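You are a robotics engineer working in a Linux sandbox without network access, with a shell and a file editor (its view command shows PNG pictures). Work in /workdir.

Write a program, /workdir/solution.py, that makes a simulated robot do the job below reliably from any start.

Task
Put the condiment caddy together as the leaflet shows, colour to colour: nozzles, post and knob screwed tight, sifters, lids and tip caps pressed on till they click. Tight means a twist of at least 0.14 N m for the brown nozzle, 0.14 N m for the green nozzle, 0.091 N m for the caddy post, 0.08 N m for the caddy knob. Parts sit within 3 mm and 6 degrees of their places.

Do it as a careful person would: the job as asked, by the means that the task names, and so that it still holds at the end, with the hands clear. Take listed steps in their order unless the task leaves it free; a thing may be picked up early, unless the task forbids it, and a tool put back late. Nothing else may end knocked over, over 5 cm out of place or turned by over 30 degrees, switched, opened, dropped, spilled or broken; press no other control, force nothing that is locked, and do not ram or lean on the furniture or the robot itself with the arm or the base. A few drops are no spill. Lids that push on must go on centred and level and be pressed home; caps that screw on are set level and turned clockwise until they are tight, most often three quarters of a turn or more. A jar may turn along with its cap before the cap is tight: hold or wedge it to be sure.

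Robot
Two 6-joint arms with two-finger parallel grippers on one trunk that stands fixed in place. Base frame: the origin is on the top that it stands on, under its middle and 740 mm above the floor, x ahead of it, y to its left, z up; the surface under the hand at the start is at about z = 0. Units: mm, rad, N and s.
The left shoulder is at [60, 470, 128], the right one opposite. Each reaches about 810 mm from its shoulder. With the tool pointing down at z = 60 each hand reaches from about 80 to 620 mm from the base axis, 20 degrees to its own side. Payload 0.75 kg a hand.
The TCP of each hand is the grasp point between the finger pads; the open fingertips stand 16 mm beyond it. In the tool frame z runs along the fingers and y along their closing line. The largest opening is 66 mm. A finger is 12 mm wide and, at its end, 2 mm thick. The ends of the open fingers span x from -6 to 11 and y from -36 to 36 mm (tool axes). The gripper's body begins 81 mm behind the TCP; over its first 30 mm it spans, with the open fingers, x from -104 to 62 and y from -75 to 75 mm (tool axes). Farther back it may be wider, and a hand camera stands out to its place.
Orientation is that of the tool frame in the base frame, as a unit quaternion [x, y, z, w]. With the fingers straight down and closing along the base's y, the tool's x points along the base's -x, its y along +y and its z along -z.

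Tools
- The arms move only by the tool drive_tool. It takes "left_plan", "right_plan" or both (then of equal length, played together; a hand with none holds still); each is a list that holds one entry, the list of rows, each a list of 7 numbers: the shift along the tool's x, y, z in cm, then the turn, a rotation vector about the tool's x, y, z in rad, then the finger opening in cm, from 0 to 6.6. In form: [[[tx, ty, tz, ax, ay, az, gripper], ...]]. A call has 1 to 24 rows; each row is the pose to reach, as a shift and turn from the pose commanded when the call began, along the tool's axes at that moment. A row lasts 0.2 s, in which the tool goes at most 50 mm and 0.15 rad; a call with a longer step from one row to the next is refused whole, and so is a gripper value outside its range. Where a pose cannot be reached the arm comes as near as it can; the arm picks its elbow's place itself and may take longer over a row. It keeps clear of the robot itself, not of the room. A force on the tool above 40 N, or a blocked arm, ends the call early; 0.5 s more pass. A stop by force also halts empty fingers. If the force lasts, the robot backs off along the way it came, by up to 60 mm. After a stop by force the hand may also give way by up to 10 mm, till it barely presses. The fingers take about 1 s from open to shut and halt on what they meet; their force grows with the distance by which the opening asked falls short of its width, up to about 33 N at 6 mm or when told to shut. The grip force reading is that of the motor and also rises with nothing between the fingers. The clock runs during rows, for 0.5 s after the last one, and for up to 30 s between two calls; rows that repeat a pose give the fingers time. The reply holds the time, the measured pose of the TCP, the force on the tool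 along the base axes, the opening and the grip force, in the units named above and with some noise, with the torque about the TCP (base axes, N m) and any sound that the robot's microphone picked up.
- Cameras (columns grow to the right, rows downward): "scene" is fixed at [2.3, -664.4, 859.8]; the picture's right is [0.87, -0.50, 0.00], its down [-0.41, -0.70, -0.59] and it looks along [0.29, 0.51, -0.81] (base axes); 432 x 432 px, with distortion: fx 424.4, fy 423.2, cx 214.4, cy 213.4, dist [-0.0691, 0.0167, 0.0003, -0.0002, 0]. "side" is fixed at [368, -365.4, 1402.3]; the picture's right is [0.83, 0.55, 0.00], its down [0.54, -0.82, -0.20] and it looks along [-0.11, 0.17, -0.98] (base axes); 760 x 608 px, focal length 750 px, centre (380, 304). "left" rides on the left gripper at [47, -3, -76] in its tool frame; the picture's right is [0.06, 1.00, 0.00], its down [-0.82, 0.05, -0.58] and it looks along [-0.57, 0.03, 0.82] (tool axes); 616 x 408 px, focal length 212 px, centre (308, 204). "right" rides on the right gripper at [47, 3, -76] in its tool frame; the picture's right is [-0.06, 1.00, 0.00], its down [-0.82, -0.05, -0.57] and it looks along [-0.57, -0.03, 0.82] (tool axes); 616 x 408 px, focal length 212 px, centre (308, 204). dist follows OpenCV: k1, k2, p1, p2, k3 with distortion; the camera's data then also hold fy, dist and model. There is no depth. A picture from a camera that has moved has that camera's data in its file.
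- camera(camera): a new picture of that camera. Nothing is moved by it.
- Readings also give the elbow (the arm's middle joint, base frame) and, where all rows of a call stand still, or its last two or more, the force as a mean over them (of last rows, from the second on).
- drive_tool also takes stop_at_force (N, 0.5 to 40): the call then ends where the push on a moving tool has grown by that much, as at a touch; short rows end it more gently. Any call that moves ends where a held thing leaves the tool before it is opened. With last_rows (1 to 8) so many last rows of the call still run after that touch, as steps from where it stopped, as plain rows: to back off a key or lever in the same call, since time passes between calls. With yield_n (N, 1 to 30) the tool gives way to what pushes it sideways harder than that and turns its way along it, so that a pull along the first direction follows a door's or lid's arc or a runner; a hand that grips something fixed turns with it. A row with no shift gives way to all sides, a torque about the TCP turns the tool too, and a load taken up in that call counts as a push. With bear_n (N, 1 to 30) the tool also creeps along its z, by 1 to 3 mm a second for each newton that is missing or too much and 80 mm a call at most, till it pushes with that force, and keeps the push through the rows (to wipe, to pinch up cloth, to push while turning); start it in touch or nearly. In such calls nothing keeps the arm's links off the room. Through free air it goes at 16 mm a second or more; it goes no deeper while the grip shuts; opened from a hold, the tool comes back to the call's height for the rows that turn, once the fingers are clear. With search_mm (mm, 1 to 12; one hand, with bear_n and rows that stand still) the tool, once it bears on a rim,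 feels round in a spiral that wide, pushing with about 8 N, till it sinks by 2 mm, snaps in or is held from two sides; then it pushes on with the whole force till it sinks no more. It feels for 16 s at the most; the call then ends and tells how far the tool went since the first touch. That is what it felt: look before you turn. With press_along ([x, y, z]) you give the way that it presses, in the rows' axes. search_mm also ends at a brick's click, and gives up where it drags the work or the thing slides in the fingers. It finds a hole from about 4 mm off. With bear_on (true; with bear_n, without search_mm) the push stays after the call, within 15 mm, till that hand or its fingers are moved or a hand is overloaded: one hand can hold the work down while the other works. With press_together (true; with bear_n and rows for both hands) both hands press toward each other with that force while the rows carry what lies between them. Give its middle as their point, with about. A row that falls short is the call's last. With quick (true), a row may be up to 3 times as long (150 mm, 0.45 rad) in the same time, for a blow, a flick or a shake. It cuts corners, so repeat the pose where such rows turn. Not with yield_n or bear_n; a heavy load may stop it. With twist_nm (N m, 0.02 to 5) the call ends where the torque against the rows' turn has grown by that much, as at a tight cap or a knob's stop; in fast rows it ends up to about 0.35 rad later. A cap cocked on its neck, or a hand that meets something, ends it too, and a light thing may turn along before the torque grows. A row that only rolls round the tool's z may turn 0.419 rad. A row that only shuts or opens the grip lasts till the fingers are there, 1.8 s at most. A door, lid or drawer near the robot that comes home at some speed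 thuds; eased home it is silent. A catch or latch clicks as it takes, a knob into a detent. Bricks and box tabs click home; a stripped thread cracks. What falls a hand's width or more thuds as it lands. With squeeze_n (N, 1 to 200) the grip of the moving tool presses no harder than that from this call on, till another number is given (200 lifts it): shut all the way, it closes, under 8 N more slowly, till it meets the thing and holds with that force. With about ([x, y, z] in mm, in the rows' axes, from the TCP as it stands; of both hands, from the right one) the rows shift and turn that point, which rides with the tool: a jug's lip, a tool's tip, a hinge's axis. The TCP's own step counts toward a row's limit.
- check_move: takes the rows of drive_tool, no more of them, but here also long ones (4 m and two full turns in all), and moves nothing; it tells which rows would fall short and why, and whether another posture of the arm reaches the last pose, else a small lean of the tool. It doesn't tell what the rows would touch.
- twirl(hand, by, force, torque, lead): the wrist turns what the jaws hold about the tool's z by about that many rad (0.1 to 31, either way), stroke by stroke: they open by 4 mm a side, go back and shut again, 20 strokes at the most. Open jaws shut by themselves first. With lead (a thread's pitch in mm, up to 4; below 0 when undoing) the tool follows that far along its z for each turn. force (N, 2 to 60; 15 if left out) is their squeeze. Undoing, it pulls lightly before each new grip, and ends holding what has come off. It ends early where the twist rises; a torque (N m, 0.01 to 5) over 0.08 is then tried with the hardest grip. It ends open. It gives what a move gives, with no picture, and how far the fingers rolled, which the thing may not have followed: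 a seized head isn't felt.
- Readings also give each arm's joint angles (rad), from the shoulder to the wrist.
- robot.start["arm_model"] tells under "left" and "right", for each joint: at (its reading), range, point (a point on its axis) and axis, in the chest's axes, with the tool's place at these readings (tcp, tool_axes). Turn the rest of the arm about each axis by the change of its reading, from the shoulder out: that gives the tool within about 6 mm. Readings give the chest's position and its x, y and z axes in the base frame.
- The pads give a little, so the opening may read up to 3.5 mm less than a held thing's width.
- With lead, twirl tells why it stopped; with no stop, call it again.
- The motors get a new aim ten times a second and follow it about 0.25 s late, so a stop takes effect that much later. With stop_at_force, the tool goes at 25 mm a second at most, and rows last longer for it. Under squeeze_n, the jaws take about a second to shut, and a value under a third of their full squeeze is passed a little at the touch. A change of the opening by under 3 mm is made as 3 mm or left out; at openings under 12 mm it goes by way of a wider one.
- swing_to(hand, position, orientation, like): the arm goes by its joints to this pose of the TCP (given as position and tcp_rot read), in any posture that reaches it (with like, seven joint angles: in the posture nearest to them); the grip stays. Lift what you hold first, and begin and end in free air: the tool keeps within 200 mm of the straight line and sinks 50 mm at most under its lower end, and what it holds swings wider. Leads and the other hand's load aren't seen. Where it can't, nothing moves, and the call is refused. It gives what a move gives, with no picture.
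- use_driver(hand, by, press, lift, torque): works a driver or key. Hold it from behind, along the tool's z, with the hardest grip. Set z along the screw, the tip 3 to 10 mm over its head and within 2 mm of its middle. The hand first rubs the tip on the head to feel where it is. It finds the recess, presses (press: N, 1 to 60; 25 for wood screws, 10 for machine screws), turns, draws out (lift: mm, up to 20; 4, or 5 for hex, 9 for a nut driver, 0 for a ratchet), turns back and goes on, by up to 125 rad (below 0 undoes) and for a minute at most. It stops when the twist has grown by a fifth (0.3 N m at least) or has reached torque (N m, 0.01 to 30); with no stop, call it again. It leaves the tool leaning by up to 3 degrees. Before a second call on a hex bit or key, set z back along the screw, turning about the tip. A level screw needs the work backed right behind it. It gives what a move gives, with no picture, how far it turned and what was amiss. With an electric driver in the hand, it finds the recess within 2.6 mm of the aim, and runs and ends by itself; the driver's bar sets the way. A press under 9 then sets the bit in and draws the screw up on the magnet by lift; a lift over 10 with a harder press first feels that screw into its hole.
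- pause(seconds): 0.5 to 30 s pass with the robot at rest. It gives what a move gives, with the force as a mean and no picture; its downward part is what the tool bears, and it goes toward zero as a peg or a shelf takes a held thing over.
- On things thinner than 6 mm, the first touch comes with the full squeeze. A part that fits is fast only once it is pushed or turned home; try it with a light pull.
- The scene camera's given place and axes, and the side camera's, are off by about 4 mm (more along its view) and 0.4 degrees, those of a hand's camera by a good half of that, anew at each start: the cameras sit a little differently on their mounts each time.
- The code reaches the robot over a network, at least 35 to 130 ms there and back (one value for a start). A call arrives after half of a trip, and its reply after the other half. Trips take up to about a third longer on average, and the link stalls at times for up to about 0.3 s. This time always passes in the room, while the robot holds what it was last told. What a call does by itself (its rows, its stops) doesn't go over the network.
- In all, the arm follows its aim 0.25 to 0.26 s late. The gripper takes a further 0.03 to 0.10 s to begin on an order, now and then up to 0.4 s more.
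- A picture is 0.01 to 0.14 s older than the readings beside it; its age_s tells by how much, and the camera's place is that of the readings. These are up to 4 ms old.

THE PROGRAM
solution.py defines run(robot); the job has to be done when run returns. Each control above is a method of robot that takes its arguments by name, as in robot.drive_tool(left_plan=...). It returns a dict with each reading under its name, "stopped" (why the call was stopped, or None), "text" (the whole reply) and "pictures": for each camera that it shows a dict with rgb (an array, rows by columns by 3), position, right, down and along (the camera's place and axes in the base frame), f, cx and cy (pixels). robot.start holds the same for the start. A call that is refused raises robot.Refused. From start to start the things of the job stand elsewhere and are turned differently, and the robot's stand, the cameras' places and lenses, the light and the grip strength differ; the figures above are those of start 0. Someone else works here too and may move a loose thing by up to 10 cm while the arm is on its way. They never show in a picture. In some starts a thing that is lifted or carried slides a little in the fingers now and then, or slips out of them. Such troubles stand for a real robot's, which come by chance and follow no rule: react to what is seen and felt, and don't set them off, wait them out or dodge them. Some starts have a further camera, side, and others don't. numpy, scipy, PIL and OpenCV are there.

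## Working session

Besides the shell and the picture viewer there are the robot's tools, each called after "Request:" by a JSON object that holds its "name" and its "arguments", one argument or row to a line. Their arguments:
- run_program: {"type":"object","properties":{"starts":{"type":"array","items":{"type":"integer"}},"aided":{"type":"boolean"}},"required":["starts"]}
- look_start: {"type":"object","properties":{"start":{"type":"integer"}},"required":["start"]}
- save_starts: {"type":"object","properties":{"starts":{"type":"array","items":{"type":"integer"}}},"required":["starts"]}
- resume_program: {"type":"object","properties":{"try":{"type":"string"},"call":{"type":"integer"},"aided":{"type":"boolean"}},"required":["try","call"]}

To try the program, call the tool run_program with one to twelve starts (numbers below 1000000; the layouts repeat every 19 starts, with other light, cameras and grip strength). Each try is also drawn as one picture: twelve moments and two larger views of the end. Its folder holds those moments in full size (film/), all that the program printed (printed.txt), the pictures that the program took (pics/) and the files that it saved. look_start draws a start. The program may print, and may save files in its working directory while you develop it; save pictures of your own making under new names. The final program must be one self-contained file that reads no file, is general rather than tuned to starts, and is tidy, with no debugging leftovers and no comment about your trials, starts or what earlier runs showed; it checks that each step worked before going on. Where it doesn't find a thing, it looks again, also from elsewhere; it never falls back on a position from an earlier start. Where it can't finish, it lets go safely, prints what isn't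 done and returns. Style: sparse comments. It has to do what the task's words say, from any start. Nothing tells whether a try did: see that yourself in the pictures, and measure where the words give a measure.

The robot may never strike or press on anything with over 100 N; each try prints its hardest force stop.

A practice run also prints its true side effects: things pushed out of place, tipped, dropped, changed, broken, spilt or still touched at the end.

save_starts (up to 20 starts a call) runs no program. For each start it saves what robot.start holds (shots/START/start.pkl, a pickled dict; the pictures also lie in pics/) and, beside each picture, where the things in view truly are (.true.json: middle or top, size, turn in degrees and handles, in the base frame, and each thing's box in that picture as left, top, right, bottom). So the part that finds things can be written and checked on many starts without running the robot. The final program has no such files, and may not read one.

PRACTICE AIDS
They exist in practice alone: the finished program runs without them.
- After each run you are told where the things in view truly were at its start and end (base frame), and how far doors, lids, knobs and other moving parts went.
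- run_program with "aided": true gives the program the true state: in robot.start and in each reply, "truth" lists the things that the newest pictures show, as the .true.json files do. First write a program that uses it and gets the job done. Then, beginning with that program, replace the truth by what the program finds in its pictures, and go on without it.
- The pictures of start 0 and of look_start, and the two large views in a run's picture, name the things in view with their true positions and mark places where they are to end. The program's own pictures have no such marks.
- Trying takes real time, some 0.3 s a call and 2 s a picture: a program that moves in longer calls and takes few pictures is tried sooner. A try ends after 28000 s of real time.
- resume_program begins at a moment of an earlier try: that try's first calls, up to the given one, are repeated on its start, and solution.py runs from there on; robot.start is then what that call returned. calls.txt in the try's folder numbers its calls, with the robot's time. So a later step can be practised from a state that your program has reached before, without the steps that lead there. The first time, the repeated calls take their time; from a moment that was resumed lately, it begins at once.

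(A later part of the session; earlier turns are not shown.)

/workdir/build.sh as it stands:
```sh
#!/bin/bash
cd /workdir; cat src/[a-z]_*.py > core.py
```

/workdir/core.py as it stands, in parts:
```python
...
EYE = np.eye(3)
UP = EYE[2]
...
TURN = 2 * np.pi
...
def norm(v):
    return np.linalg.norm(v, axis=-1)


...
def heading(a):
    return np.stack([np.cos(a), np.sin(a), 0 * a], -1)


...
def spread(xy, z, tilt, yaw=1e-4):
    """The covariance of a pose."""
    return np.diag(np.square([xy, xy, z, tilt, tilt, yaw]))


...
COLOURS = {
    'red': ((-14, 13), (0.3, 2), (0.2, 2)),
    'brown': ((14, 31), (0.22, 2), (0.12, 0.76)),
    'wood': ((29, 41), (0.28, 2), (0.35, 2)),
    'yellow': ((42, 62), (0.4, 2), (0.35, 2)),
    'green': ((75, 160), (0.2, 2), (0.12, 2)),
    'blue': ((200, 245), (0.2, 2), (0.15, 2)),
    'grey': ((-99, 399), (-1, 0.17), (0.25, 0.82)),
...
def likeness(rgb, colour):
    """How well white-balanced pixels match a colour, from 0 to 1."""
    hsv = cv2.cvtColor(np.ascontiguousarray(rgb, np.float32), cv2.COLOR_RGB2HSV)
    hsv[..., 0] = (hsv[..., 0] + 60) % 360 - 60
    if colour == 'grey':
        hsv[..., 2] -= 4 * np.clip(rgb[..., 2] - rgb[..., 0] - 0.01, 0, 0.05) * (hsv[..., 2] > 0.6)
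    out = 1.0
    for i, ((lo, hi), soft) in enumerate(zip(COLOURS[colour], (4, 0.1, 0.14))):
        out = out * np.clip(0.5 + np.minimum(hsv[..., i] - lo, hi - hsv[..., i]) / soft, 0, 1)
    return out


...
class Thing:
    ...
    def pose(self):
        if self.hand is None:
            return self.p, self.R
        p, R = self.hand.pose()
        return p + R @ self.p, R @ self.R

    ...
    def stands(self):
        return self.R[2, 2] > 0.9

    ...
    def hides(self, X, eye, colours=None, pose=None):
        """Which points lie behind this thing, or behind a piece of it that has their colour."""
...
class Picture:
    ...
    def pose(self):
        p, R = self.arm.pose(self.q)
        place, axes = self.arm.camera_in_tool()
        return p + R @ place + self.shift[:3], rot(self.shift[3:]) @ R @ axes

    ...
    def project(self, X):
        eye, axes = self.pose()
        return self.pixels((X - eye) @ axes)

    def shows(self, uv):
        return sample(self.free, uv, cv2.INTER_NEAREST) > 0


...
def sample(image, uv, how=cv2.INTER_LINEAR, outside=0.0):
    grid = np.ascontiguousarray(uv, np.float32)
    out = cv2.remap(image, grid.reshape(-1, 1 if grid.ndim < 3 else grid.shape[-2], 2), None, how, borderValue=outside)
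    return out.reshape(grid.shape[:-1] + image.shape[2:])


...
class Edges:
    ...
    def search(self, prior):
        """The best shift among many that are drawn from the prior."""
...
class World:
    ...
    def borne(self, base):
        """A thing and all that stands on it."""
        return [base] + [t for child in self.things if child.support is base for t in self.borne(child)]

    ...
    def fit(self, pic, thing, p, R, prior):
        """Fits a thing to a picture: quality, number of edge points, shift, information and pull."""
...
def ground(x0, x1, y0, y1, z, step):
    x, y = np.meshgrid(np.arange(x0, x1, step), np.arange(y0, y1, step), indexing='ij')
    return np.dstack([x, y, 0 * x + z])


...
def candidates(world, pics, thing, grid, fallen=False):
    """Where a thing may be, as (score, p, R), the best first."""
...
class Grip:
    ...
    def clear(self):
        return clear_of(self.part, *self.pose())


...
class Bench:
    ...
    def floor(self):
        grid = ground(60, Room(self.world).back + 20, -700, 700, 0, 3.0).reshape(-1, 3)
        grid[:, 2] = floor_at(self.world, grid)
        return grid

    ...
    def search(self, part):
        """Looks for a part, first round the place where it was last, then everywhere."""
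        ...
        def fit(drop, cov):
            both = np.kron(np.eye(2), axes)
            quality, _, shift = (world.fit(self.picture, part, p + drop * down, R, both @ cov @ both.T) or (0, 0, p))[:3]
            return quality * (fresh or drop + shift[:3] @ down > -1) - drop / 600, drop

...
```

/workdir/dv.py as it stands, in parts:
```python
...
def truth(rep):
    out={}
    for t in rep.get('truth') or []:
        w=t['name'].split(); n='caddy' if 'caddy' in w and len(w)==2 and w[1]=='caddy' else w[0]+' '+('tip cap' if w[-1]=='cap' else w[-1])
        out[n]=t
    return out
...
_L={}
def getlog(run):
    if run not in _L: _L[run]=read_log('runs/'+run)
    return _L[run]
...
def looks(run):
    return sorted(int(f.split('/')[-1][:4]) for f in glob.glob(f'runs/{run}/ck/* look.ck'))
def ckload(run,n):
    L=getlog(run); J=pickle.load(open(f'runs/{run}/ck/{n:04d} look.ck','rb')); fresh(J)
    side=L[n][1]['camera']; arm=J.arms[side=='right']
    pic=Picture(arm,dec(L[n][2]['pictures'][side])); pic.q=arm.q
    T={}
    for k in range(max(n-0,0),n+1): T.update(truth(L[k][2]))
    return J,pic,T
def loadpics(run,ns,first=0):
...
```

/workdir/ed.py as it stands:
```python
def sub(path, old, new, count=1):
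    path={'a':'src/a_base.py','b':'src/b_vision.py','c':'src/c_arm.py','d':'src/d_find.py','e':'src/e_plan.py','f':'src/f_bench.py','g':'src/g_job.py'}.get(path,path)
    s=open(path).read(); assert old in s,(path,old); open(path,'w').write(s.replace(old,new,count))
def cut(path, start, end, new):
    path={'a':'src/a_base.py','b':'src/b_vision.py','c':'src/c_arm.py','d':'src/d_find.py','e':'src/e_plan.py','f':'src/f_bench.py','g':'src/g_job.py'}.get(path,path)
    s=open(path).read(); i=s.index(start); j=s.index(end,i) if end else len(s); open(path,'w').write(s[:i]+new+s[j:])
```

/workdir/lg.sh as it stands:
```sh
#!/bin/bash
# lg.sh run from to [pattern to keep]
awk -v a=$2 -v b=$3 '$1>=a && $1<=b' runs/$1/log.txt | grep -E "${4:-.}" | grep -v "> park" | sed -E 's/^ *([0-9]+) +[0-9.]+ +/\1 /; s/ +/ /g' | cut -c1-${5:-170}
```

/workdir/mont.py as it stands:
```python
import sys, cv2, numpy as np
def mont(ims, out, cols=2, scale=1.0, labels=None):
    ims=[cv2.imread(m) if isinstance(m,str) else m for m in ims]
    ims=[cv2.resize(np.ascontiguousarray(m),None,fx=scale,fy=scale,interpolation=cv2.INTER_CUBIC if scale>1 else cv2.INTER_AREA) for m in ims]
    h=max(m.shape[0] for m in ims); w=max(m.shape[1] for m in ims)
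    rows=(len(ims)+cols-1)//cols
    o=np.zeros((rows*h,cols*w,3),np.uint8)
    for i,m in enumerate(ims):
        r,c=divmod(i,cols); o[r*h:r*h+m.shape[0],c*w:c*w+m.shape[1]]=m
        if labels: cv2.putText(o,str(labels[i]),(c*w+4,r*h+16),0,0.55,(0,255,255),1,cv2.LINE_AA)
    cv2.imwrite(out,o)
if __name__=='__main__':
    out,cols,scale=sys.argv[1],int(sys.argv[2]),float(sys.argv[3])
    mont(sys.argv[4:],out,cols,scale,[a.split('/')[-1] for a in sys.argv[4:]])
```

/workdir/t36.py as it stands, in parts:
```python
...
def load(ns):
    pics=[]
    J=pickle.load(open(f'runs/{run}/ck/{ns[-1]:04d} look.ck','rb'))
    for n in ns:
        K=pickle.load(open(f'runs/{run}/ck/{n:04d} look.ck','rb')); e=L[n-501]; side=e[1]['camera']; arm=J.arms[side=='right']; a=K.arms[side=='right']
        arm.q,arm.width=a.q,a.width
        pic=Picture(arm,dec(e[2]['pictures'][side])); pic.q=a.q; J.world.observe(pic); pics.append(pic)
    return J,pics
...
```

Request:
{"name": "run_program", "arguments": {
  "starts": [24,49,54,74],
  "aided": true
}}

```text
start 24: the program ran to its end; ended at 1525 s after 1078 calls; force stops 0; side effects: none; picture: runs/031_start24/film.png
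truly, at the start (base frame, mm): condiment caddy middle [364.0, -2.0, 16.0], turned -91.0 degrees; blue salt shaker middle [424.0, 390.0, 38.0], turned -102.0 degrees; grey pepper shaker middle [424.0, -230.0, 38.0], turned -78.0 degrees; brown soy sauce cruet middle [424.0, -300.0, 59.0], turned -114.0 degrees; red chilli shaker middle [343.0, 291.0, 38.0], turned -10.0 degrees; yellow garlic shaker middle [350.0, -370.0, 38.0], turned -78.0 degrees; green vinegar cruet middle [410.0, 223.0, 59.0], turned -16.0 degrees; blue sifter middle [276.0, -230.0, 11.0], turned 90.0 degrees; blue shaker lid middle [276.0, 250.0, 14.0], turned 90.0 degrees; grey sifter middle [260.0, 315.0, 11.0], turned -100.0 degrees; grey shaker lid middle [379.0, -168.0, 14.0], turned 178.0 degrees; brown nozzle middle [407.0, 307.0, 22.0], turned -178.0 degrees; brown tip cap middle [276.0, -300.0, 17.0], turned 90.0 degrees; red sifter middle [350.0, -300.0, 11.0], turned 90.0 degrees; red shaker lid middle [276.0, -160.0, 14.0], turned 90.0 degrees; yellow sifter middle [306.0, 163.0, 11.0], turned 84.0 degrees
truly, at the end (base frame, mm): condiment caddy middle [229.0, 42.0, 16.0], turned -91.0 degrees; blue salt shaker middle [178.0, 72.0, 50.0], turned -57.0 degrees; grey pepper shaker middle [177.0, 13.0, 50.0], turned -18.0 degrees; brown soy sauce cruet middle [281.0, 12.0, 71.0], turned -54.0 degrees; red chilli shaker middle [228.0, -17.0, 50.0], turned -11.0 degrees; yellow garlic shaker middle [229.0, 102.0, 50.0], turned -79.0 degrees; green vinegar cruet middle [281.0, 72.0, 71.0], turned -102.0 degrees; blue sifter middle [178.0, 72.0, 81.0], turned 89.0 degrees; blue shaker lid middle [178.0, 72.0, 87.0], turned 135.0 degrees; grey sifter middle [177.0, 13.0, 81.0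], turned -99.0 degrees; grey shaker lid middle [177.0, 13.0, 87.0], turned 28.0 degrees; brown nozzle middle [407.0, 307.0, 22.0], turned -178.0 degrees; brown tip cap middle [276.0, -300.0, 17.0], turned 90.0 degrees; red sifter middle [228.0, -17.0, 81.0], turned 74.0 degrees; red shaker lid middle [228.0, -17.0, 87.0], turned 120.0 degrees; yellow sifter middle [229.0, 102.0, 81.0], turned 158.0 degrees
missing after survey ['brown nozzle']
yellow shaker seated; calls 22-90 t 124 off [ 0.6 -0.7  0.1]
red shaker seated; calls 90-125 t 162 off [0.4 0.3 0.1]
grey shaker seated; calls 125-160 t 206 off [-0.   0.8  0.1]
blue shaker seated; calls 160-188 t 241 off [-0.4 -0.5  0.1]
yellow sifter seated; calls 188-221 t 280 off [-0.1  0.1 -0.2]
red sifter seated; calls 221-263 t 325 off [-0.2 -0.2 -0.1]
grey sifter seated; calls 263-297 t 365 off [ 0.1  0.  -0. ]
blue sifter seated; calls 297-329 t 402 off [0.2 0.  0.4]
yellow lid seated; calls 329-357 t 436 off [0.  0.  0.1]
red lid seated; calls 357-386 t 470 off [0.  0.  0.2]
grey lid seated; calls 386-415 t 507 off [ 0.  -0.   0.3]
blue lid seated; calls 415-448 t 545 off [ 0.  -0.   0.1]
green cruet seated; calls 448-474 t 576 off [-0.9 -0.3  0. ]
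brown cruet seated; calls 474-506 t 615 off [-0.1  0.9  0. ]
green nozzle seated; calls 506-596 t 730 off [0.1 0.  0.1]
Setback: the brown nozzle was not found.
Setback: the brown nozzle was not found.
Setback: the brown nozzle was not found.
Setback: the brown nozzle was not found.
Setback: the brown nozzle was not found.
green tip cap seated; calls 811-878 t 1230 off [ 0. -0.  0.]
post seated; calls 880-977 t 1376 off [-0.1 -0.   0. ]
knob seated; calls 977-1075 t 1518 off [0.  0.  0.1]
Not done: brown nozzle, brown tip cap.
cpu 80

start 49: the program ran to its end; ended at 1586 s after 1177 calls; force stops 1, the hardest at 40 N; side effects: none; picture: runs/031_start49/film.png
truly, at the start (base frame, mm): condiment caddy middle [355.0, 50.0, 16.0], turned -90.0 degrees; blue salt shaker middle [428.0, 436.0, 38.0], turned -103.0 degrees; grey pepper shaker middle [424.0, -180.0, 38.0], turned -78.0 degrees; brown soy sauce cruet middle [424.0, -250.0, 59.0], turned -114.0 degrees; red chilli shaker middle [432.0, 312.0, 38.0], turned 177.0 degrees; yellow garlic shaker middle [350.0, -320.0, 38.0], turned -78.0 degrees; green vinegar cruet middle [413.0, 224.0, 59.0], turned -106.0 degrees; blue sifter middle [276.0, -180.0, 11.0], turned 90.0 degrees; blue shaker lid middle [279.0, 298.0, 14.0], turned 89.0 degrees; grey sifter middle [279.0, 368.0, 11.0], turned 89.0 degrees; grey shaker lid middle [350.0, -110.0, 14.0], turned 90.0 degrees; brown nozzle middle [278.0, 228.0, 22.0], turned 89.0 degrees; brown tip cap middle [296.0, -245.0, 13.0], turned -135.0 degrees; red sifter middle [350.0, -250.0, 11.0], turned 90.0 degrees; red shaker lid middle [276.0, -110.0, 14.0], turned 90.0 degrees; yellow sifter middle [353.0, 297.0, 11.0], turned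 89.0 degrees
truly, at the end (base frame, mm): condiment caddy middle [347.0, 67.0, 16.0], turned -85.0 degrees; blue salt shaker middle [293.0, 94.0, 50.0], turned -58.0 degrees; grey pepper shaker middle [299.0, 33.0, 50.0], turned -17.0 degrees; brown soy sauce cruet middle [402.0, 41.0, 71.0], turned 158.0 degrees; red chilli shaker middle [353.0, 8.0, 50.0], turned -179.0 degrees; yellow garlic shaker middle [342.0, 127.0, 50.0], turned -77.0 degrees; green vinegar cruet middle [396.0, 101.0, 71.0], turned 168.0 degrees; blue sifter middle [293.0, 94.0, 81.0], turned 91.0 degrees; blue shaker lid middle [293.0, 94.0, 87.0], turned 135.0 degrees; grey sifter middle [299.0, 33.0, 81.0], turned 91.0 degrees; grey shaker lid middle [299.0, 33.0, 87.0], turned 136.0 degrees; brown nozzle middle [402.0, 41.0, 132.0], turned -148.0 degrees; brown tip cap middle [402.0, 41.0, 142.0], turned -78.0 degrees; red sifter middle [353.0, 8.0, 81.0], turned 34.0 degrees; red shaker lid middle [353.0, 8.0, 87.0], turned 122.0 degrees; yellow sifter middle [342.0, 127.0, 81.0], turned 90.0 degrees
missing after survey []
yellow shaker seated; calls 22-85 t 122 off [ 0.2 -0.3  0.1]
red shaker seated; calls 85-113 t 158 off [ 0.8 -0.6  0. ]
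grey shaker seated; calls 113-147 t 201 off [0.8 0.3 0.1]
blue shaker seated; calls 147-177 t 241 off [-0.1  0.7  0. ]
yellow sifter seated; calls 177-211 t 277 off [ 0.2 -0.   0.2]
red sifter seated; calls 211-268 t 350 off [0.2 0.  0.3]
grey sifter seated; calls 268-302 t 390 off [ 0.2 -0.   0.3]
blue sifter seated; calls 302-358 t 458 off [-0.1 -0.2 -0.1]
yellow lid seated; calls 358-390 t 493 off [0.  0.  0.4]
red lid seated; calls 390-419 t 529 off [0.3 0.  0.5]
grey lid seated; calls 419-451 t 565 off [ 0.1 -0.1  0.4]
blue lid seated; calls 451-480 t 599 off [-0.   0.   0.2]
green cruet seated; calls 480-509 t 634 off [ 0.1 -0.8  0. ]
Setback: the right arm was stopped: stopped in row 5 (right hand): the held thing left the tool; the commanded pose is now the measured one.
brown cruet seated; calls 525-591 t 745 off [ 0.3 -0.2  0. ]
green nozzle seated; calls 591-682 t 867 off [0.1 0.1 0.1]
brown nozzle seated; calls 682-781 t 992 off [ 0.1 -0.1  0.4]
Setback: the left arm was stopped: stopped in row 5 (left hand): the held thing left the tool; the commanded pose is now the measured one.
green tip cap seated; calls 821-887 t 1169 off [ 0. -0.  0.]
brown tip cap seated; calls 887-968 t 1277 off [-0. -0. -0.]
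post seated; calls 974-1072 t 1430 off [-0.  -0.   0.1]
knob seated; calls 1072-1172 t 1577 off [ 0.  -0.   0.1]
The caddy is put together.
cpu 70

start 54: the program ran to its end; ended at 1304 s after 1008 calls; force stops 0; side effects: none; picture: runs/031_start54/film.png
truly, at the start (base frame, mm): condiment caddy middle [309.0, 60.0, 16.0], turned -81.0 degrees; blue salt shaker middle [374.0, 440.0, 38.0], turned -102.0 degrees; grey pepper shaker middle [374.0, -180.0, 38.0], turned -78.0 degrees; brown soy sauce cruet middle [374.0, -250.0, 59.0], turned -114.0 degrees; red chilli shaker middle [293.0, 351.0, 38.0], turned -129.0 degrees; yellow garlic shaker middle [300.0, -320.0, 38.0], turned -78.0 degrees; green vinegar cruet middle [374.0, 300.0, 59.0], turned -66.0 degrees; blue sifter middle [243.0, -172.0, 11.0], turned -85.0 degrees; blue shaker lid middle [226.0, 300.0, 14.0], turned 90.0 degrees; grey sifter middle [226.0, 370.0, 11.0], turned 90.0 degrees; grey shaker lid middle [300.0, -110.0, 14.0], turned 90.0 degrees; brown nozzle middle [226.0, 230.0, 22.0], turned 90.0 degrees; brown tip cap middle [245.0, -225.0, 13.0], turned 12.0 degrees; red sifter middle [300.0, -250.0, 11.0], turned 90.0 degrees; red shaker lid middle [226.0, -110.0, 14.0], turned 90.0 degrees; yellow sifter middle [374.0, 212.0, 11.0], turned -40.0 degrees
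truly, at the end (base frame, mm): condiment caddy middle [307.0, 61.0, 16.0], turned -81.0 degrees; blue salt shaker middle [252.0, 82.0, 50.0], turned -41.0 degrees; grey pepper shaker middle [260.0, 22.0, 50.0], turned -19.0 degrees; brown soy sauce cruet middle [362.0, 39.0, 71.0], turned -118.0 degrees; red chilli shaker middle [317.0, 2.0, 50.0], turned -128.0 degrees; yellow garlic shaker middle [298.0, 120.0, 50.0], turned -78.0 degrees; green vinegar cruet middle [353.0, 98.0, 71.0], turned -154.0 degrees; blue sifter middle [252.0, 82.0, 81.0], turned -68.0 degrees; blue shaker lid middle [252.0, 82.0, 87.0], turned 135.0 degrees; grey sifter middle [260.0, 22.0, 81.0], turned 90.0 degrees; grey shaker lid middle [260.0, 22.0, 87.0], turned 135.0 degrees; brown nozzle middle [362.0, 39.0, 132.0], turned -59.0 degrees; brown tip cap middle [362.0, 39.0, 142.0], turned -60.0 degrees; red sifter middle [317.0, 2.0, 81.0], turned 105.0 degrees; red shaker lid middle [317.0, 2.0, 87.0], turned 120.0 degrees; yellow sifter middle [298.0, 120.0, 81.0], turned 35.0 degrees
missing after survey []
yellow shaker seated; calls 22-74 t 101 off [ 0.9 -0.3  0.1]
red shaker seated; calls 74-100 t 131 off [ 0.2 -1.   0.1]
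grey shaker seated; calls 100-129 t 168 off [-0.1 -0.2  0.1]
blue shaker seated; calls 129-155 t 201 off [-0.2 -1.2  0. ]
yellow sifter seated; calls 155-188 t 239 off [-0.1  0.2 -0.1]
red sifter seated; calls 188-222 t 277 off [0.2 0.  0.3]
grey sifter seated; calls 222-257 t 318 off [ 0.2 -0.   0.2]
blue sifter seated; calls 257-311 t 380 off [0.2 0.1 0.2]
yellow lid seated; calls 311-340 t 412 off [0.  0.  0.4]
red lid seated; calls 340-375 t 450 off [0.3 0.  0.4]
grey lid seated; calls 375-405 t 483 off [ 0.1 -0.   0.4]
blue lid seated; calls 405-439 t 521 off [0.1 0.1 0.1]
green cruet seated; calls 439-467 t 553 off [-1.4 -0.6  0. ]
brown cruet seated; calls 467-514 t 617 off [-0.8 -1.2  0. ]
green nozzle seated; calls 514-601 t 730 off [0.1 0.1 0.2]
brown nozzle seated; calls 601-669 t 815 off [0.1 0.1 0.2]
green tip cap seated; calls 669-743 t 923 off [0.  0.  0.1]
brown tip cap seated; calls 743-801 t 1004 off [ 0.1 -0.   0.1]
post seated; calls 803-902 t 1146 off [-0.1 -0.   0.1]
knob seated; calls 902-1005 t 1297 off [-0.  -0.   0.1]
The caddy is put together.
cpu 62

start 74: the program ran to its end; ended at 1279 s after 1026 calls; force stops 0; side effects: none; picture: runs/031_start74/film.png
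truly, at the start (base frame, mm): condiment caddy middle [365.0, 9.0, 16.0], turned -96.0 degrees; blue salt shaker middle [424.0, 390.0, 38.0], turned -102.0 degrees; grey pepper shaker middle [424.0, -230.0, 38.0], turned -78.0 degrees; brown soy sauce cruet middle [424.0, -300.0, 59.0], turned -114.0 degrees; red chilli shaker middle [350.0, 320.0, 38.0], turned -78.0 degrees; yellow garlic shaker middle [350.0, -370.0, 38.0], turned -78.0 degrees; green vinegar cruet middle [394.0, 238.0, 59.0], turned -130.0 degrees; blue sifter middle [276.0, -230.0, 11.0], turned 90.0 degrees; blue shaker lid middle [276.0, 250.0, 14.0], turned 90.0 degrees; grey sifter middle [276.0, 320.0, 11.0], turned 90.0 degrees; grey shaker lid middle [350.0, -160.0, 14.0], turned 90.0 degrees; brown nozzle middle [263.0, 158.0, 22.0], turned -115.0 degrees; brown tip cap middle [276.0, -300.0, 17.0], turned 90.0 degrees; red sifter middle [350.0, -300.0, 11.0], turned 90.0 degrees; red shaker lid middle [264.0, -151.0, 14.0], turned 62.0 degrees; yellow sifter middle [399.0, 164.0, 11.0], turned 79.0 degrees
truly, at the end (base frame, mm): condiment caddy middle [313.0, 24.0, 16.0], turned -104.0 degrees; blue salt shaker middle [270.0, 65.0, 50.0], turned -75.0 degrees; grey pepper shaker middle [255.0, 6.0, 50.0], turned -34.0 degrees; brown soy sauce cruet middle [356.0, -19.0, 71.0], turned -137.0 degrees; red chilli shaker middle [299.0, -35.0, 50.0], turned -79.0 degrees; yellow garlic shaker middle [327.0, 81.0, 50.0], turned -77.0 degrees; green vinegar cruet middle [370.0, 40.0, 71.0], turned 147.0 degrees; blue sifter middle [270.0, 65.0, 81.0], turned 89.0 degrees; blue shaker lid middle [270.0, 65.0, 87.0], turned 104.0 degrees; grey sifter middle [255.0, 6.0, 81.0], turned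 89.0 degrees; grey shaker lid middle [255.0, 6.0, 87.0], turned 133.0 degrees; brown nozzle middle [356.0, -19.0, 132.0], turned -45.0 degrees; brown tip cap middle [356.0, -19.0, 142.0], turned 89.0 degrees; red sifter middle [299.0, -35.0, 81.0], turned 73.0 degrees; red shaker lid middle [299.0, -35.0, 87.0], turned -89.0 degrees; yellow sifter middle [327.0, 81.0, 81.0], turned 3.0 degrees
missing after survey []
yellow shaker seated; calls 22-87 t 118 off [-0.2 -1.   0.1]
red shaker seated; calls 87-118 t 153 off [ 1.  -0.4  0. ]
grey shaker seated; calls 118-149 t 191 off [0.3 0.7 0.1]
blue shaker seated; calls 149-178 t 226 off [0.4 0.6 0.1]
yellow sifter seated; calls 178-213 t 263 off [ 0.  -0.1  0.2]
red sifter seated; calls 213-252 t 304 off [0.2 0.  0.3]
grey sifter seated; calls 252-285 t 339 off [ 0.2 -0.   0.2]
blue sifter seated; calls 285-339 t 402 off [-0.1  0.2 -0.1]
yellow lid seated; calls 339-371 t 436 off [0.1 0.1 0.2]
red lid seated; calls 371-401 t 474 off [ 0.2 -0.   0.3]
grey lid seated; calls 401-432 t 507 off [0.1 0.  0.2]
blue lid seated; calls 432-462 t 540 off [ 0.  -0.   0.2]
green cruet seated; calls 462-490 t 572 off [-0.2 -0.3  0. ]
brown cruet seated; calls 490-522 t 610 off [0.4 0.5 0. ]
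green nozzle seated; calls 522-623 t 732 off [0.1 0.  0.2]
brown nozzle seated; calls 623-713 t 851 off [-0.1  0.   0.2]
green tip cap seated; calls 713-768 t 927 off [0.  0.  0.1]
brown tip cap seated; calls 768-799 t 962 off [ 0.1 -0.   0.2]
post seated; calls 804-902 t 1108 off [-0.1  0.   0.1]
knob seated; calls 902-1023 t 1272 off [-0.  -0.   0.2]
The caddy is put together.
cpu 57
```

```bash
cd /workdir && export OMP_NUM_THREADS=1 && ls runs/031_start24/ov | head -14 | tr '\n' ' '; ./lg.sh 031_start24 596 660 'LOOK|>|TROUBLE' 220 | head -40; python3 mont.py v/a.png 2 0.62 $(ls runs/031_start24/ov/* | head -4)
```

```text
0005.jpg 0007.jpg 0009.jpg 0011.jpg 0016.jpg 0018.jpg 0020.jpg 0022.jpg 0024.jpg 0028.jpg 0036.jpg 0038.jpg 0040.jpg 0042.jpg 596 LOOK {'caddy': 0.69, 'socket': 0.54, 'green tip cap': 0.89, 'brown cruet': 0.7, 'red shaker': 0.2, 'yellow shaker': 0.54, 'yellow lid': 0.64, 'blue shaker': 0.18, 'green cruet': 0.81, 'green nozzle': 0.85}
596 > in_place left green nozzle 
596 > search brown nozzle
598 LOOK {'caddy': 0.64, 'brown cruet': 0.73, 'red lid': 0.84, 'red shaker': 0.63, 'green cruet': 0.77, 'yellow shaker': 0.47, 'yellow lid': 0.73, 'grey lid': 0.76, 'grey shaker': 0.77, 'blue lid': 0.84, 'green nozzle': 
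600 LOOK {'caddy': 0.72, 'red lid': 0.83, 'brown cruet': 0.74, 'red shaker': 0.9, 'grey lid': 0.82, 'green cruet': 0.77, 'grey shaker': 0.55, 'yellow lid': 0.75, 'yellow shaker': 0.53, 'blue lid': 0.9, 'green nozzle': 0.
602 LOOK {'caddy': 0.68, 'red lid': 0.85, 'brown cruet': 0.77, 'red shaker': 0.59, 'green cruet': 0.73, 'grey lid': 0.83, 'green tip cap': 0.85, 'grey shaker': 0.63, 'yellow lid': 0.65, 'yellow shaker': 0.52, 'blue lid':
604 LOOK {'caddy': 0.53, 'green tip cap': 0.89, 'knob': 0.9}
606 LOOK {'knob': 0.92}
608 LOOK {'caddy': 0.6}
611 LOOK {'caddy': 0.3, 'socket': 0.27}
613 LOOK {'socket': 0.25, 'green tip cap': 0.68, 'post': 0.76, 'brown tip cap': 0.43}
615 LOOK {'brown tip cap': 0.7}
618 LOOK {'caddy': 0.67, 'red lid': 0.87, 'brown cruet': 0.71, 'red shaker': 0.48, 'grey lid': 0.87, 'grey shaker': 0.87, 'yellow lid': 0.78, 'yellow shaker': 0.59, 'blue lid': 0.89, 'blue shaker': 0.35, 'brown tip cap':
620 LOOK {'caddy': 0.66, 'red lid': 0.82, 'brown cruet': 0.75, 'red shaker': 0.48, 'grey lid': 0.88, 'grey shaker': 0.84, 'yellow lid': 0.87, 'blue lid': 0.9, 'blue shaker': 0.28, 'knob': 0.89}
622 LOOK {'caddy': 0.67, 'red lid': 0.87, 'brown cruet': 0.75, 'red shaker': 0.48, 'green cruet': 0.77, 'grey lid': 0.87, 'grey shaker': 0.95, 'yellow lid': 0.67, 'blue lid': 0.75, 'green nozzle': 0.84, 'blue shaker': 0.
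625 LOOK {'caddy': 0.51, 'red lid': 0.64, 'brown cruet': 0.59, 'red shaker': 0.4, 'grey lid': 0.47, 'grey shaker': 0.46, 'socket': 0.55, 'post': 0.61, 'brown tip cap': 0.79}
627 LOOK {'caddy': 0.38, 'red lid': 0.73, 'brown cruet': 0.59, 'red shaker': 0.32, 'grey lid': 0.7, 'yellow lid': 0.62, 'yellow shaker': 0.47, 'green tip cap': 0.77, 'blue lid': 0.76, 'green nozzle': 0.66, 'brown tip cap
629 LOOK {'socket': 0.25, 'brown tip cap': 0.8}
632 LOOK {'caddy': 0.68, 'red lid': 0.86, 'brown cruet': 0.74, 'red shaker': 0.61, 'green cruet': 0.63, 'grey lid': 0.78, 'yellow lid': 0.7, 'yellow shaker': 0.39, 'blue lid': 0.8, 'blue shaker': 0.66, 'knob': 0.92}
634 LOOK {'green tip cap': 0.84}
636 LOOK {'caddy': 0.53, 'red lid': 0.91, 'brown cruet': 0.79, 'green cruet': 0.67, 'yellow lid': 0.77, 'yellow shaker': 0.53, 'green nozzle': 0.86, 'post': 0.76}
636 TROUBLE the brown nozzle was not found
636 > recover
639 > search brown nozzle
641 LOOK {'caddy': 0.66, 'red lid': 0.83, 'brown cruet': 0.76, 'red shaker': 0.74, 'green cruet': 0.78, 'grey lid': 0.77, 'yellow lid': 0.75, 'green nozzle': 0.81, 'grey shaker': 0.83, 'yellow shaker': 0.56, 'blue lid': 
643 LOOK {'caddy': 0.69, 'red lid': 0.82, 'brown cruet': 0.74, 'red shaker': 0.89, 'green cruet': 0.75, 'grey lid': 0.8, 'green nozzle': 0.76, 'yellow lid': 0.81, 'grey shaker': 0.64, 'yellow shaker': 0.52, 'blue lid': 0
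645 LOOK {'caddy': 0.68, 'red lid': 0.85, 'brown cruet': 0.78, 'green cruet': 0.71, 'red shaker': 0.4, 'grey lid': 0.84, 'green nozzle': 0.84, 'yellow lid': 0.69, 'grey shaker': 0.65, 'yellow shaker': 0.55, 'blue lid': 0
647 LOOK {'caddy': 0.58, 'green tip cap': 0.93, 'knob': 0.89}
649 LOOK {'knob': 0.92}
651 LOOK {'caddy': 0.63, 'green tip cap': 0.91, 'post': 0.68}
654 LOOK {'caddy': 0.46, 'socket': 0.3}
656 LOOK {'green tip cap': 0.73, 'socket': 0.24, 'post': 0.77, 'brown tip cap': 0.52}
658 LOOK {'brown tip cap': 0.7}
```

View /workdir/v/a.png

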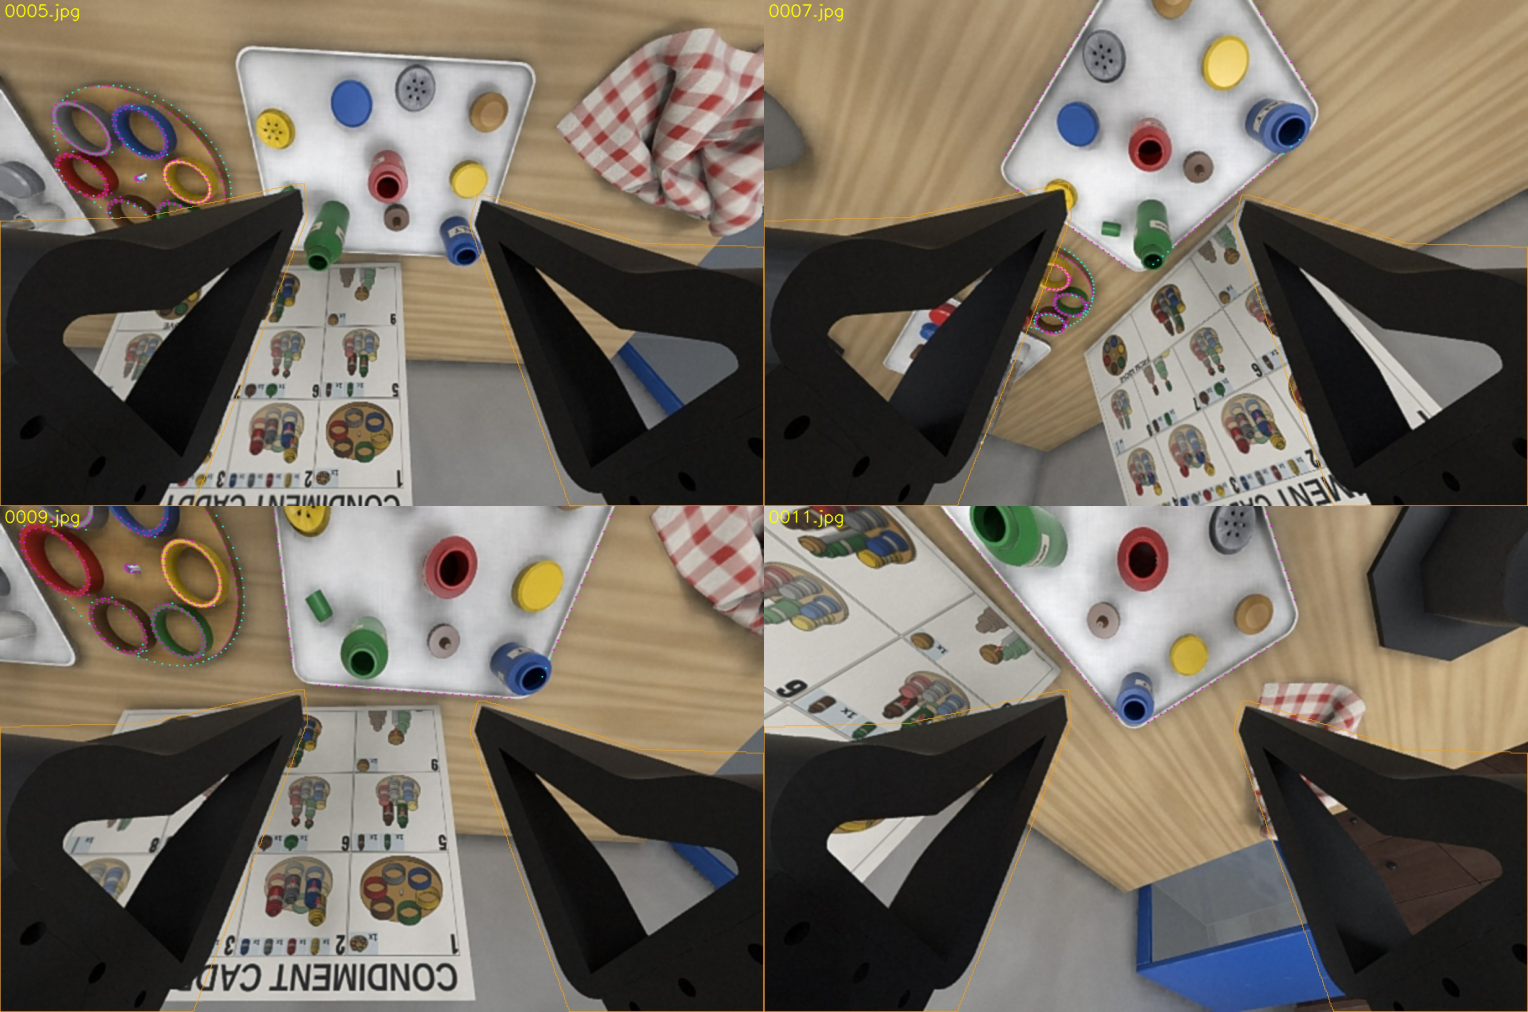

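```bash
cd /workdir && export OMP_NUM_THREADS=1 && cat > t41.py <<'E'
from dv import *
run='031_start24'
J,pics=loadpics(run,(5,7,9,11)); J2,p2=loadpics(run,(604,606,608)); 
b=[t for t in J2.parts if t.name=='brown nozzle'][0]; crops=[]
for W,ps in ((J.world,pics),(J2.world,p2)):
  for pic in ps:
    X=np.array([407,307,4+14.4])+12*heading(np.arange(16)*TURN/16); uv=pic.project(X)
    rgb=sample(pic.plain,uv); hsv=cv2.cvtColor(rgb[None],cv2.COLOR_RGB2HSV)[0]
    print(np.median(hsv,0),np.median(rgb,0),likeness(rgb[None],'brown').mean().round(2),W.fit(pic,b,np.array([407,307,4.]),EYE,spread(3,.3,.002))[:2])
    c=uv.mean(0).astype(int); im=np.pad((pic.plain[...,::-1]*200).clip(0,255).astype(np.uint8),((40,40),(40,40),(0,0))); crops.append(im[c[1]:c[1]+80,c[0]:c[0]+80])
mont(crops,'v/a.png',7,2.5)
g=J2.floor(); print([(round(s,2),p.round()) for s,p,R in candidates(J2.world,p2,b,g[norm(g-[350,280,0])<220],True)])
E
python3 t41.py
```

```text
[21.36  0.22  0.57] [0.57 0.49 0.45] 0.46 (np.float64(0.7712310621167381), np.float64(32.464461069739436))
[22.23  0.24  0.6 ] [0.6  0.52 0.47] 0.55 (np.float64(0.7351804427196136), np.float64(34.638416158007395))
[12.08  0.09  0.75] [0.75 0.7  0.69] 0.0 (np.float64(0.3276387252673717), np.float64(35.41312303464453))
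[15.11  0.12  0.8 ] [0.8  0.73 0.7 ] 0.0 (np.float64(0.3133052698415875), np.float64(38.03874216642153))
[15.21  0.11  0.72] [0.72 0.67 0.65] 0.0 (np.float64(0.3295128289502582), np.float64(38.801045112691114))
[15.71  0.1   0.76] [0.76 0.7  0.68] 0.0 (np.float64(0.31971460638346705), np.float64(39.84272669193992))
[17.04  0.14  0.68] [0.68 0.61 0.58] 0.0 (np.float64(0.3727035773180088), np.float64(39.8963609654532))
[]
```

View /workdir/v/a.png

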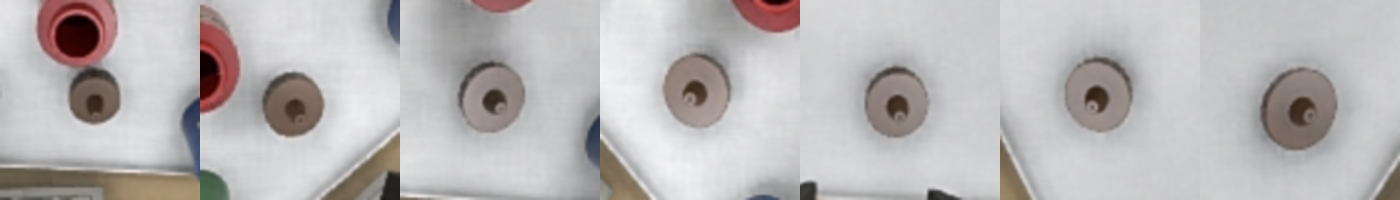

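```bash
cd /workdir && export OMP_NUM_THREADS=1 && cat > t42.py <<'E'
from dv import *
import os
TOP={'lid':(12,20),'sifter':(15,13.6),'nozzle':(12,14.4),'knob':(7,32.7),'tip cap':(4,25)}
out=[]
for run in sys.argv[2:]:
    L=getlog(run); ns=looks(run); T0=truth(L[0][2])
    for n in ns[::2]:
        try: J,pic,T=ckload(run,n)
        except Exception as e: continue
        W=J.world; eye=pic.pose()[0]
        things=[t for t in J.parts if t in W.things and not t.hand and t.kind in TOP and t.stands() and len(W.borne(t))==1]
        if run=='031_start24':
            b=[t for t in J.parts if t.name=='brown nozzle'][0]; b.p=np.array([407,307,4.]); things.append(b)
        for t in things:
            r,z=TOP[t.kind]; X=t.p+z*UP+r*heading(np.arange(16)*TURN/16); uv=pic.project(X)
            if not pic.shows(uv).all() or norm(eye-t.p)>400 or (t.p-eye)@pic.pose()[1][:,2]<40: continue
            if any(o.hides(X,eye).any() for o in W.things if o is not t and o.pieces and o is not t.support): continue
            out.append((run,n,t.kind,t.colour,np.median(sample(pic.plain,uv),0)))
        for t in W.things:
            if t.kind=='tray':
                X=t.p+ground(-100,101,-130,131,4,26).reshape(-1,3)@t.R.T; uv=pic.project(X); ok=pic.shows(uv)&((X-eye)@pic.pose()[1][:,2]>40)&(norm(X-eye)<450)
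                for o in W.things:
                    if o.pieces and not o.hand: ok&=norm((X-o.p)[:,:2])>o.radius+8; ok&=~o.hides(X,eye)
                for c in (sample(pic.plain,uv)[ok][::6]): out.append((run,n,'tray','white',c))
        X=np.array([(x,y,0) for x in (110,150) for y in range(-250,251,100)],float); uv=pic.project(X); ok=pic.shows(uv)&((X-eye)@pic.pose()[1][:,2]>40)&(norm(X-eye)<450)
        for c in sample(pic.plain,uv)[ok][::3]: out.append((run,n,'table','table',c))
    dv=sys.modules['dv']; dv._L.clear()
pickle.dump(out,open(sys.argv[1],'wb'))
E
(python3 t42.py c1.pkl 031_start24 031_start49 031_start54 031_start74 030_start10 030_start12 030_start13 030_start14 & python3 t42.py c2.pkl 025_start21 025_start42 025_start65 025_start85 024_start1 024_start11 024_start3 024_start6 ; wait); cat > t43.py <<'E'
from dv import *
D=pickle.load(open('c1.pkl','rb'))+pickle.load(open('c2.pkl','rb'))
for key in sorted({d[2:4] for d in D}):
    rgb=np.array([d[4] for d in D if d[2:4]==key],np.float32)[None]; hsv=cv2.cvtColor(rgb,cv2.COLOR_RGB2HSV)[0]; hsv[:,0]=(hsv[:,0]+60)%360-60
    P=lambda a:np.percentile(a,[1,5,50,95,99]).round(2)
    like=likeness(rgb,key[1])[0] if key[1] in COLOURS else np.zeros(1)
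    print(key,len(hsv),'h',P(hsv[:,0]).round(),'s',P(hsv[:,1]),'v',P(hsv[:,2]),'poor %.2f'%(like<.4).mean(), 'brown %.3f'%likeness(rgb,'brown').mean())
E
python3 t43.py
```

```text
('knob', 'wood') 83 h [32. 33. 34. 35. 36.] s [0.41 0.41 0.45 0.52 0.53] v [0.48 0.54 0.72 0.91 0.93] poor 0.00 brown 0.005
('lid', 'blue') 143 h [ 35. 219. 220. 223. 224.] s [0.29 0.34 0.64 0.71 0.71] v [0.58 0.62 0.83 1.07 1.17] poor 0.03 brown 0.000
('lid', 'grey') 255 h [212. 215. 221. 229. 235.] s [0.02 0.03 0.05 0.07 0.08] v [0.49 0.53 0.65 0.93 1.02] poor 0.02 brown 0.000
('lid', 'red') 244 h [-3. -1.  1.  3.  3.] s [0.35 0.45 0.74 0.77 0.78] v [0.57 0.63 0.82 1.04 1.1 ] poor 0.00 brown 0.000
('lid', 'yellow') 163 h [46. 46. 48. 50. 52.] s [0.41 0.5  0.68 0.79 0.81] v [0.71 0.8  1.04 1.28 1.33] poor 0.01 brown 0.000
('nozzle', 'brown') 201 h [15. 19. 25. 27. 27.] s [0.1  0.22 0.43 0.52 0.53] v [0.31 0.4  0.53 0.7  0.82] poor 0.05 brown 0.929
('nozzle', 'green') 219 h [120. 122. 126. 132. 139.] s [0.17 0.26 0.5  0.52 0.53] v [0.33 0.39 0.51 0.69 0.79] poor 0.02 brown 0.000
('sifter', 'blue') 67 h [218. 219. 220. 223. 223.] s [0.42 0.46 0.68 0.71 0.71] v [0.56 0.57 0.73 0.88 0.96] poor 0.00 brown 0.000
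('sifter', 'grey') 58 h [147. 209. 221. 229. 258.] s [0.02 0.02 0.05 0.07 0.07] v [0.45 0.52 0.68 0.83 0.88] poor 0.02 brown 0.000
('sifter', 'red') 72 h [-2. -1.  1.  3.  3.] s [0.48 0.5  0.73 0.77 0.81] v [0.51 0.58 0.79 0.93 1.04] poor 0.00 brown 0.000
('sifter', 'yellow') 125 h [46. 47. 48. 49. 50.] s [0.56 0.59 0.71 0.78 0.8 ] v [0.67 0.84 1.08 1.24 1.29] poor 0.00 brown 0.000
('table', 'table') 1255 h [ 33.  35.  37.  38. 117.] s [0.21 0.29 0.34 0.39 0.48] v [0.41 0.67 0.86 1.01 1.05] poor 1.00 brown 0.003
('tip cap', 'brown') 123 h [21. 22. 26. 27. 28.] s [0.23 0.3  0.46 0.52 0.53] v [0.33 0.35 0.5  0.67 0.78] poor 0.02 brown 0.981
('tip cap', 'green') 79 h [121. 123. 127. 136. 137.] s [0.17 0.18 0.41 0.49 0.5 ] v [0.44 0.5  0.66 0.82 0.87] poor 0.09 brown 0.000
('tray', 'white') 6687 h [-45.  -7. 173. 267. 288.] s [0.   0.   0.01 0.06 0.57] v [0.39 0.68 1.   1.24 1.32] poor 0.05 brown 0.004
```

```bash
cd /workdir && export OMP_NUM_THREADS=1 && python3 - <<'E'
from ed import *
sub('a',"""    'red': ((-14, 13), (0.3, 2), (0.2, 2)),
    'brown': ((14, 31), (0.22, 2), (0.12, 0.76)),
""","""    'red': ((-14, 13), (0.26, 2), (0.2, 2)),
    'brown': ((14, 31), (0.22, 2), (0.12, 0.76)),
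    'shiny brown': ((7, 28), (0.065, 0.27), (0.5, 0.92)),
""")
sub('a',"'yellow': ((42, 62), (0.4, 2)","'yellow': ((42, 62), (0.32, 2)")
sub('a',"'green': ((75, 160), (0.2, 2)","'green': ((75, 160), (0.12, 2)")
sub('a',"'blue': ((200, 245), (0.2, 2)","'blue': ((200, 245), (0.18, 2)")
sub('a',"/ soft, 0, 1)\n    return out\n","/ soft, 0, 1)\n    return np.maximum(out, likeness(rgb, 'shiny brown')) if colour == 'brown' else out\n")
E
./build.sh; python3 t41.py;  python3 t43.py | sed 's/ h .*poor/ poor/'; cat > t44.py <<'E'
import re,sys,glob,ast,collections
D=collections.defaultdict(list)
for f in sorted(sum((glob.glob(f'runs/{r}_*/log.txt') for r in sys.argv[1:]),[])):
    cur=None
    for l in open(f):
        m=re.search(r'> grasp Grip\(\w+,([a-z ]+),',l)
        if m: cur=m.group(1)
        if '= grasp' in l: cur=None
        if cur and 'LOOK' in l:
            q=ast.literal_eval(l[l.index('{'):]).get(cur); D[cur].append((q or 0,f.split('/')[1]+':'+l.split()[0]))
for k,v in D.items(): v.sort(); print(k,len(v),'median',v[len(v)//2][0],v[:4])
E
python3 t44.py 024 025 030 031
```

```text
[21.36  0.22  0.57] [0.57 0.49 0.45] 0.86 (np.float64(0.8076572554121874), np.float64(32.42610335427174))
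[22.23  0.24  0.6 ] [0.6  0.52 0.47] 0.89 (np.float64(0.8429682985227908), np.float64(34.68404810884415))
[12.08  0.09  0.75] [0.75 0.7  0.69] 0.67 (np.float64(0.7541490946168475), np.float64(35.50964573948878))
[15.11  0.12  0.8 ] [0.8  0.73 0.7 ] 0.83 (np.float64(0.8508475064820773), np.float64(38.403317306662515))
[15.21  0.11  0.72] [0.72 0.67 0.65] 0.9 (np.float64(0.8014100832140064), np.float64(38.6743804408542))
[15.71  0.1   0.76] [0.76 0.7  0.68] 0.85 (np.float64(0.809902365481782), np.float64(39.781611046493474))
[17.04  0.14  0.68] [0.68 0.61 0.58] 0.99 (np.float64(0.8441432313240478), np.float64(39.87158835999668))
[(np.float64(0.73), array([408., 305.,   4.]))]
('knob', 'wood') 83 poor 0.00 brown 0.005
('lid', 'blue') 143 poor 0.03 brown 0.000
('lid', 'grey') 255 poor 0.02 brown 0.000
('lid', 'red') 244 poor 0.00 brown 0.000
('lid', 'yellow') 163 poor 0.00 brown 0.000
('nozzle', 'brown') 201 poor 0.00 brown 0.978
('nozzle', 'green') 219 poor 0.00 brown 0.000
('sifter', 'blue') 67 poor 0.00 brown 0.000
('sifter', 'grey') 58 poor 0.02 brown 0.000
('sifter', 'red') 72 poor 0.00 brown 0.000
('sifter', 'yellow') 125 poor 0.00 brown 0.000
('table', 'table') 1255 poor 1.00 brown 0.004
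('tip cap', 'brown') 123 poor 0.00 brown 0.995
('tip cap', 'green') 79 poor 0.00 brown 0.000
('tray', 'white') 6687 poor 0.05 brown 0.008
green cruet 38 median 0.81 [(0.69, '025_start42:686'), (0.74, '025_start42:684'), (0.74, '025_start65:543'), (0.75, '024_start3:49')]
green nozzle 40 median 0.78 [(0.68, '024_start11:69'), (0.69, '025_start42:739'), (0.72, '024_start1:54'), (0.72, '024_start3:80')]
green tip cap 58 median 0.77 [(0.63, '024_start1:124'), (0.66, '025_start42:863'), (0.67, '024_start11:175'), (0.67, '031_start24:838')]
post 126 median 0.51 [(0.28, '025_start65:1079'), (0.28, '025_start65:1182'), (0.28, '025_start65:982'), (0.29, '025_start65:1004')]
knob 34 median 0.82 [(0.63, '025_start42:1080'), (0.63, '025_start42:1084'), (0.64, '024_start3:314'), (0.68, '025_start85:909')]
yellow shaker 28 median 0.66 [(0.57, '025_start42:24'), (0.57, '025_start42:26'), (0.57, '031_start54:24'), (0.58, '031_start24:42')]
red shaker 28 median 0.62 [(0.55, '025_start42:51'), (0.56, '025_start42:49'), (0.57, '025_start65:70'), (0.58, '030_start14:110')]
grey shaker 16 median 0.59 [(0.48, '031_start54:105'), (0.49, '025_start42:97'), (0.52, '031_start24:130'), (0.53, '025_start42:95')]
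blue shaker 24 median 0.6 [(0.56, '025_start42:124'), (0.56, '025_start65:129'), (0.56, '031_start49:152'), (0.56, '031_start74:154')]
yellow sifter 38 median 0.85 [(0, '025_start42:189'), (0, '025_start42:191'), (0, '025_start42:193'), (0, '025_start42:205')]
red sifter 27 median 0.81 [(0, '025_start42:278'), (0, '025_start42:280'), (0, '025_start42:282'), (0, '025_start42:294')]
grey sifter 41 median 0.76 [(0, '025_start42:384'), (0, '025_start42:386'), (0, '025_start42:388'), (0, '025_start42:399')]
blue sifter 27 median 0.86 [(0, '025_start42:463'), (0, '025_start42:465'), (0, '025_start42:467'), (0.8, '025_start42:455')]
yellow lid 28 median 0.79 [(0.69, '031_start24:334'), (0.71, '031_start49:362'), (0.72, '025_start21:334'), (0.72, '030_start10:126')]
red lid 16 median 0.81 [(0.7, '025_start21:382'), (0.7, '031_start74:376'), (0.74, '025_start21:380'), (0.76, '031_start74:374')]
grey lid 16 median 0.7 [(0.58, '025_start42:579'), (0.6, '025_start42:582'), (0.6, '031_start54:377'), (0.62, '031_start54:379')]
blue lid 24 median 0.81 [(0.74, '025_start65:463'), (0.76, '031_start24:420'), (0.77, '031_start49:457'), (0.78, '025_start42:611')]
brown cruet 26 median 0.79 [(0.67, '031_start54:491'), (0.68, '030_start14:52'), (0.7, '031_start49:559'), (0.7, '031_start54:493')]
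brown nozzle 16 median 0.67 [(0.57, '025_start85:644'), (0.57, '031_start49:684'), (0.6, '031_start49:687'), (0.66, '025_start21:629')]
brown tip cap 25 median 0.68 [(0.57, '025_start42:950'), (0.59, '031_start54:747'), (0.59, '031_start54:776'), (0.61, '025_start42:948')]
```

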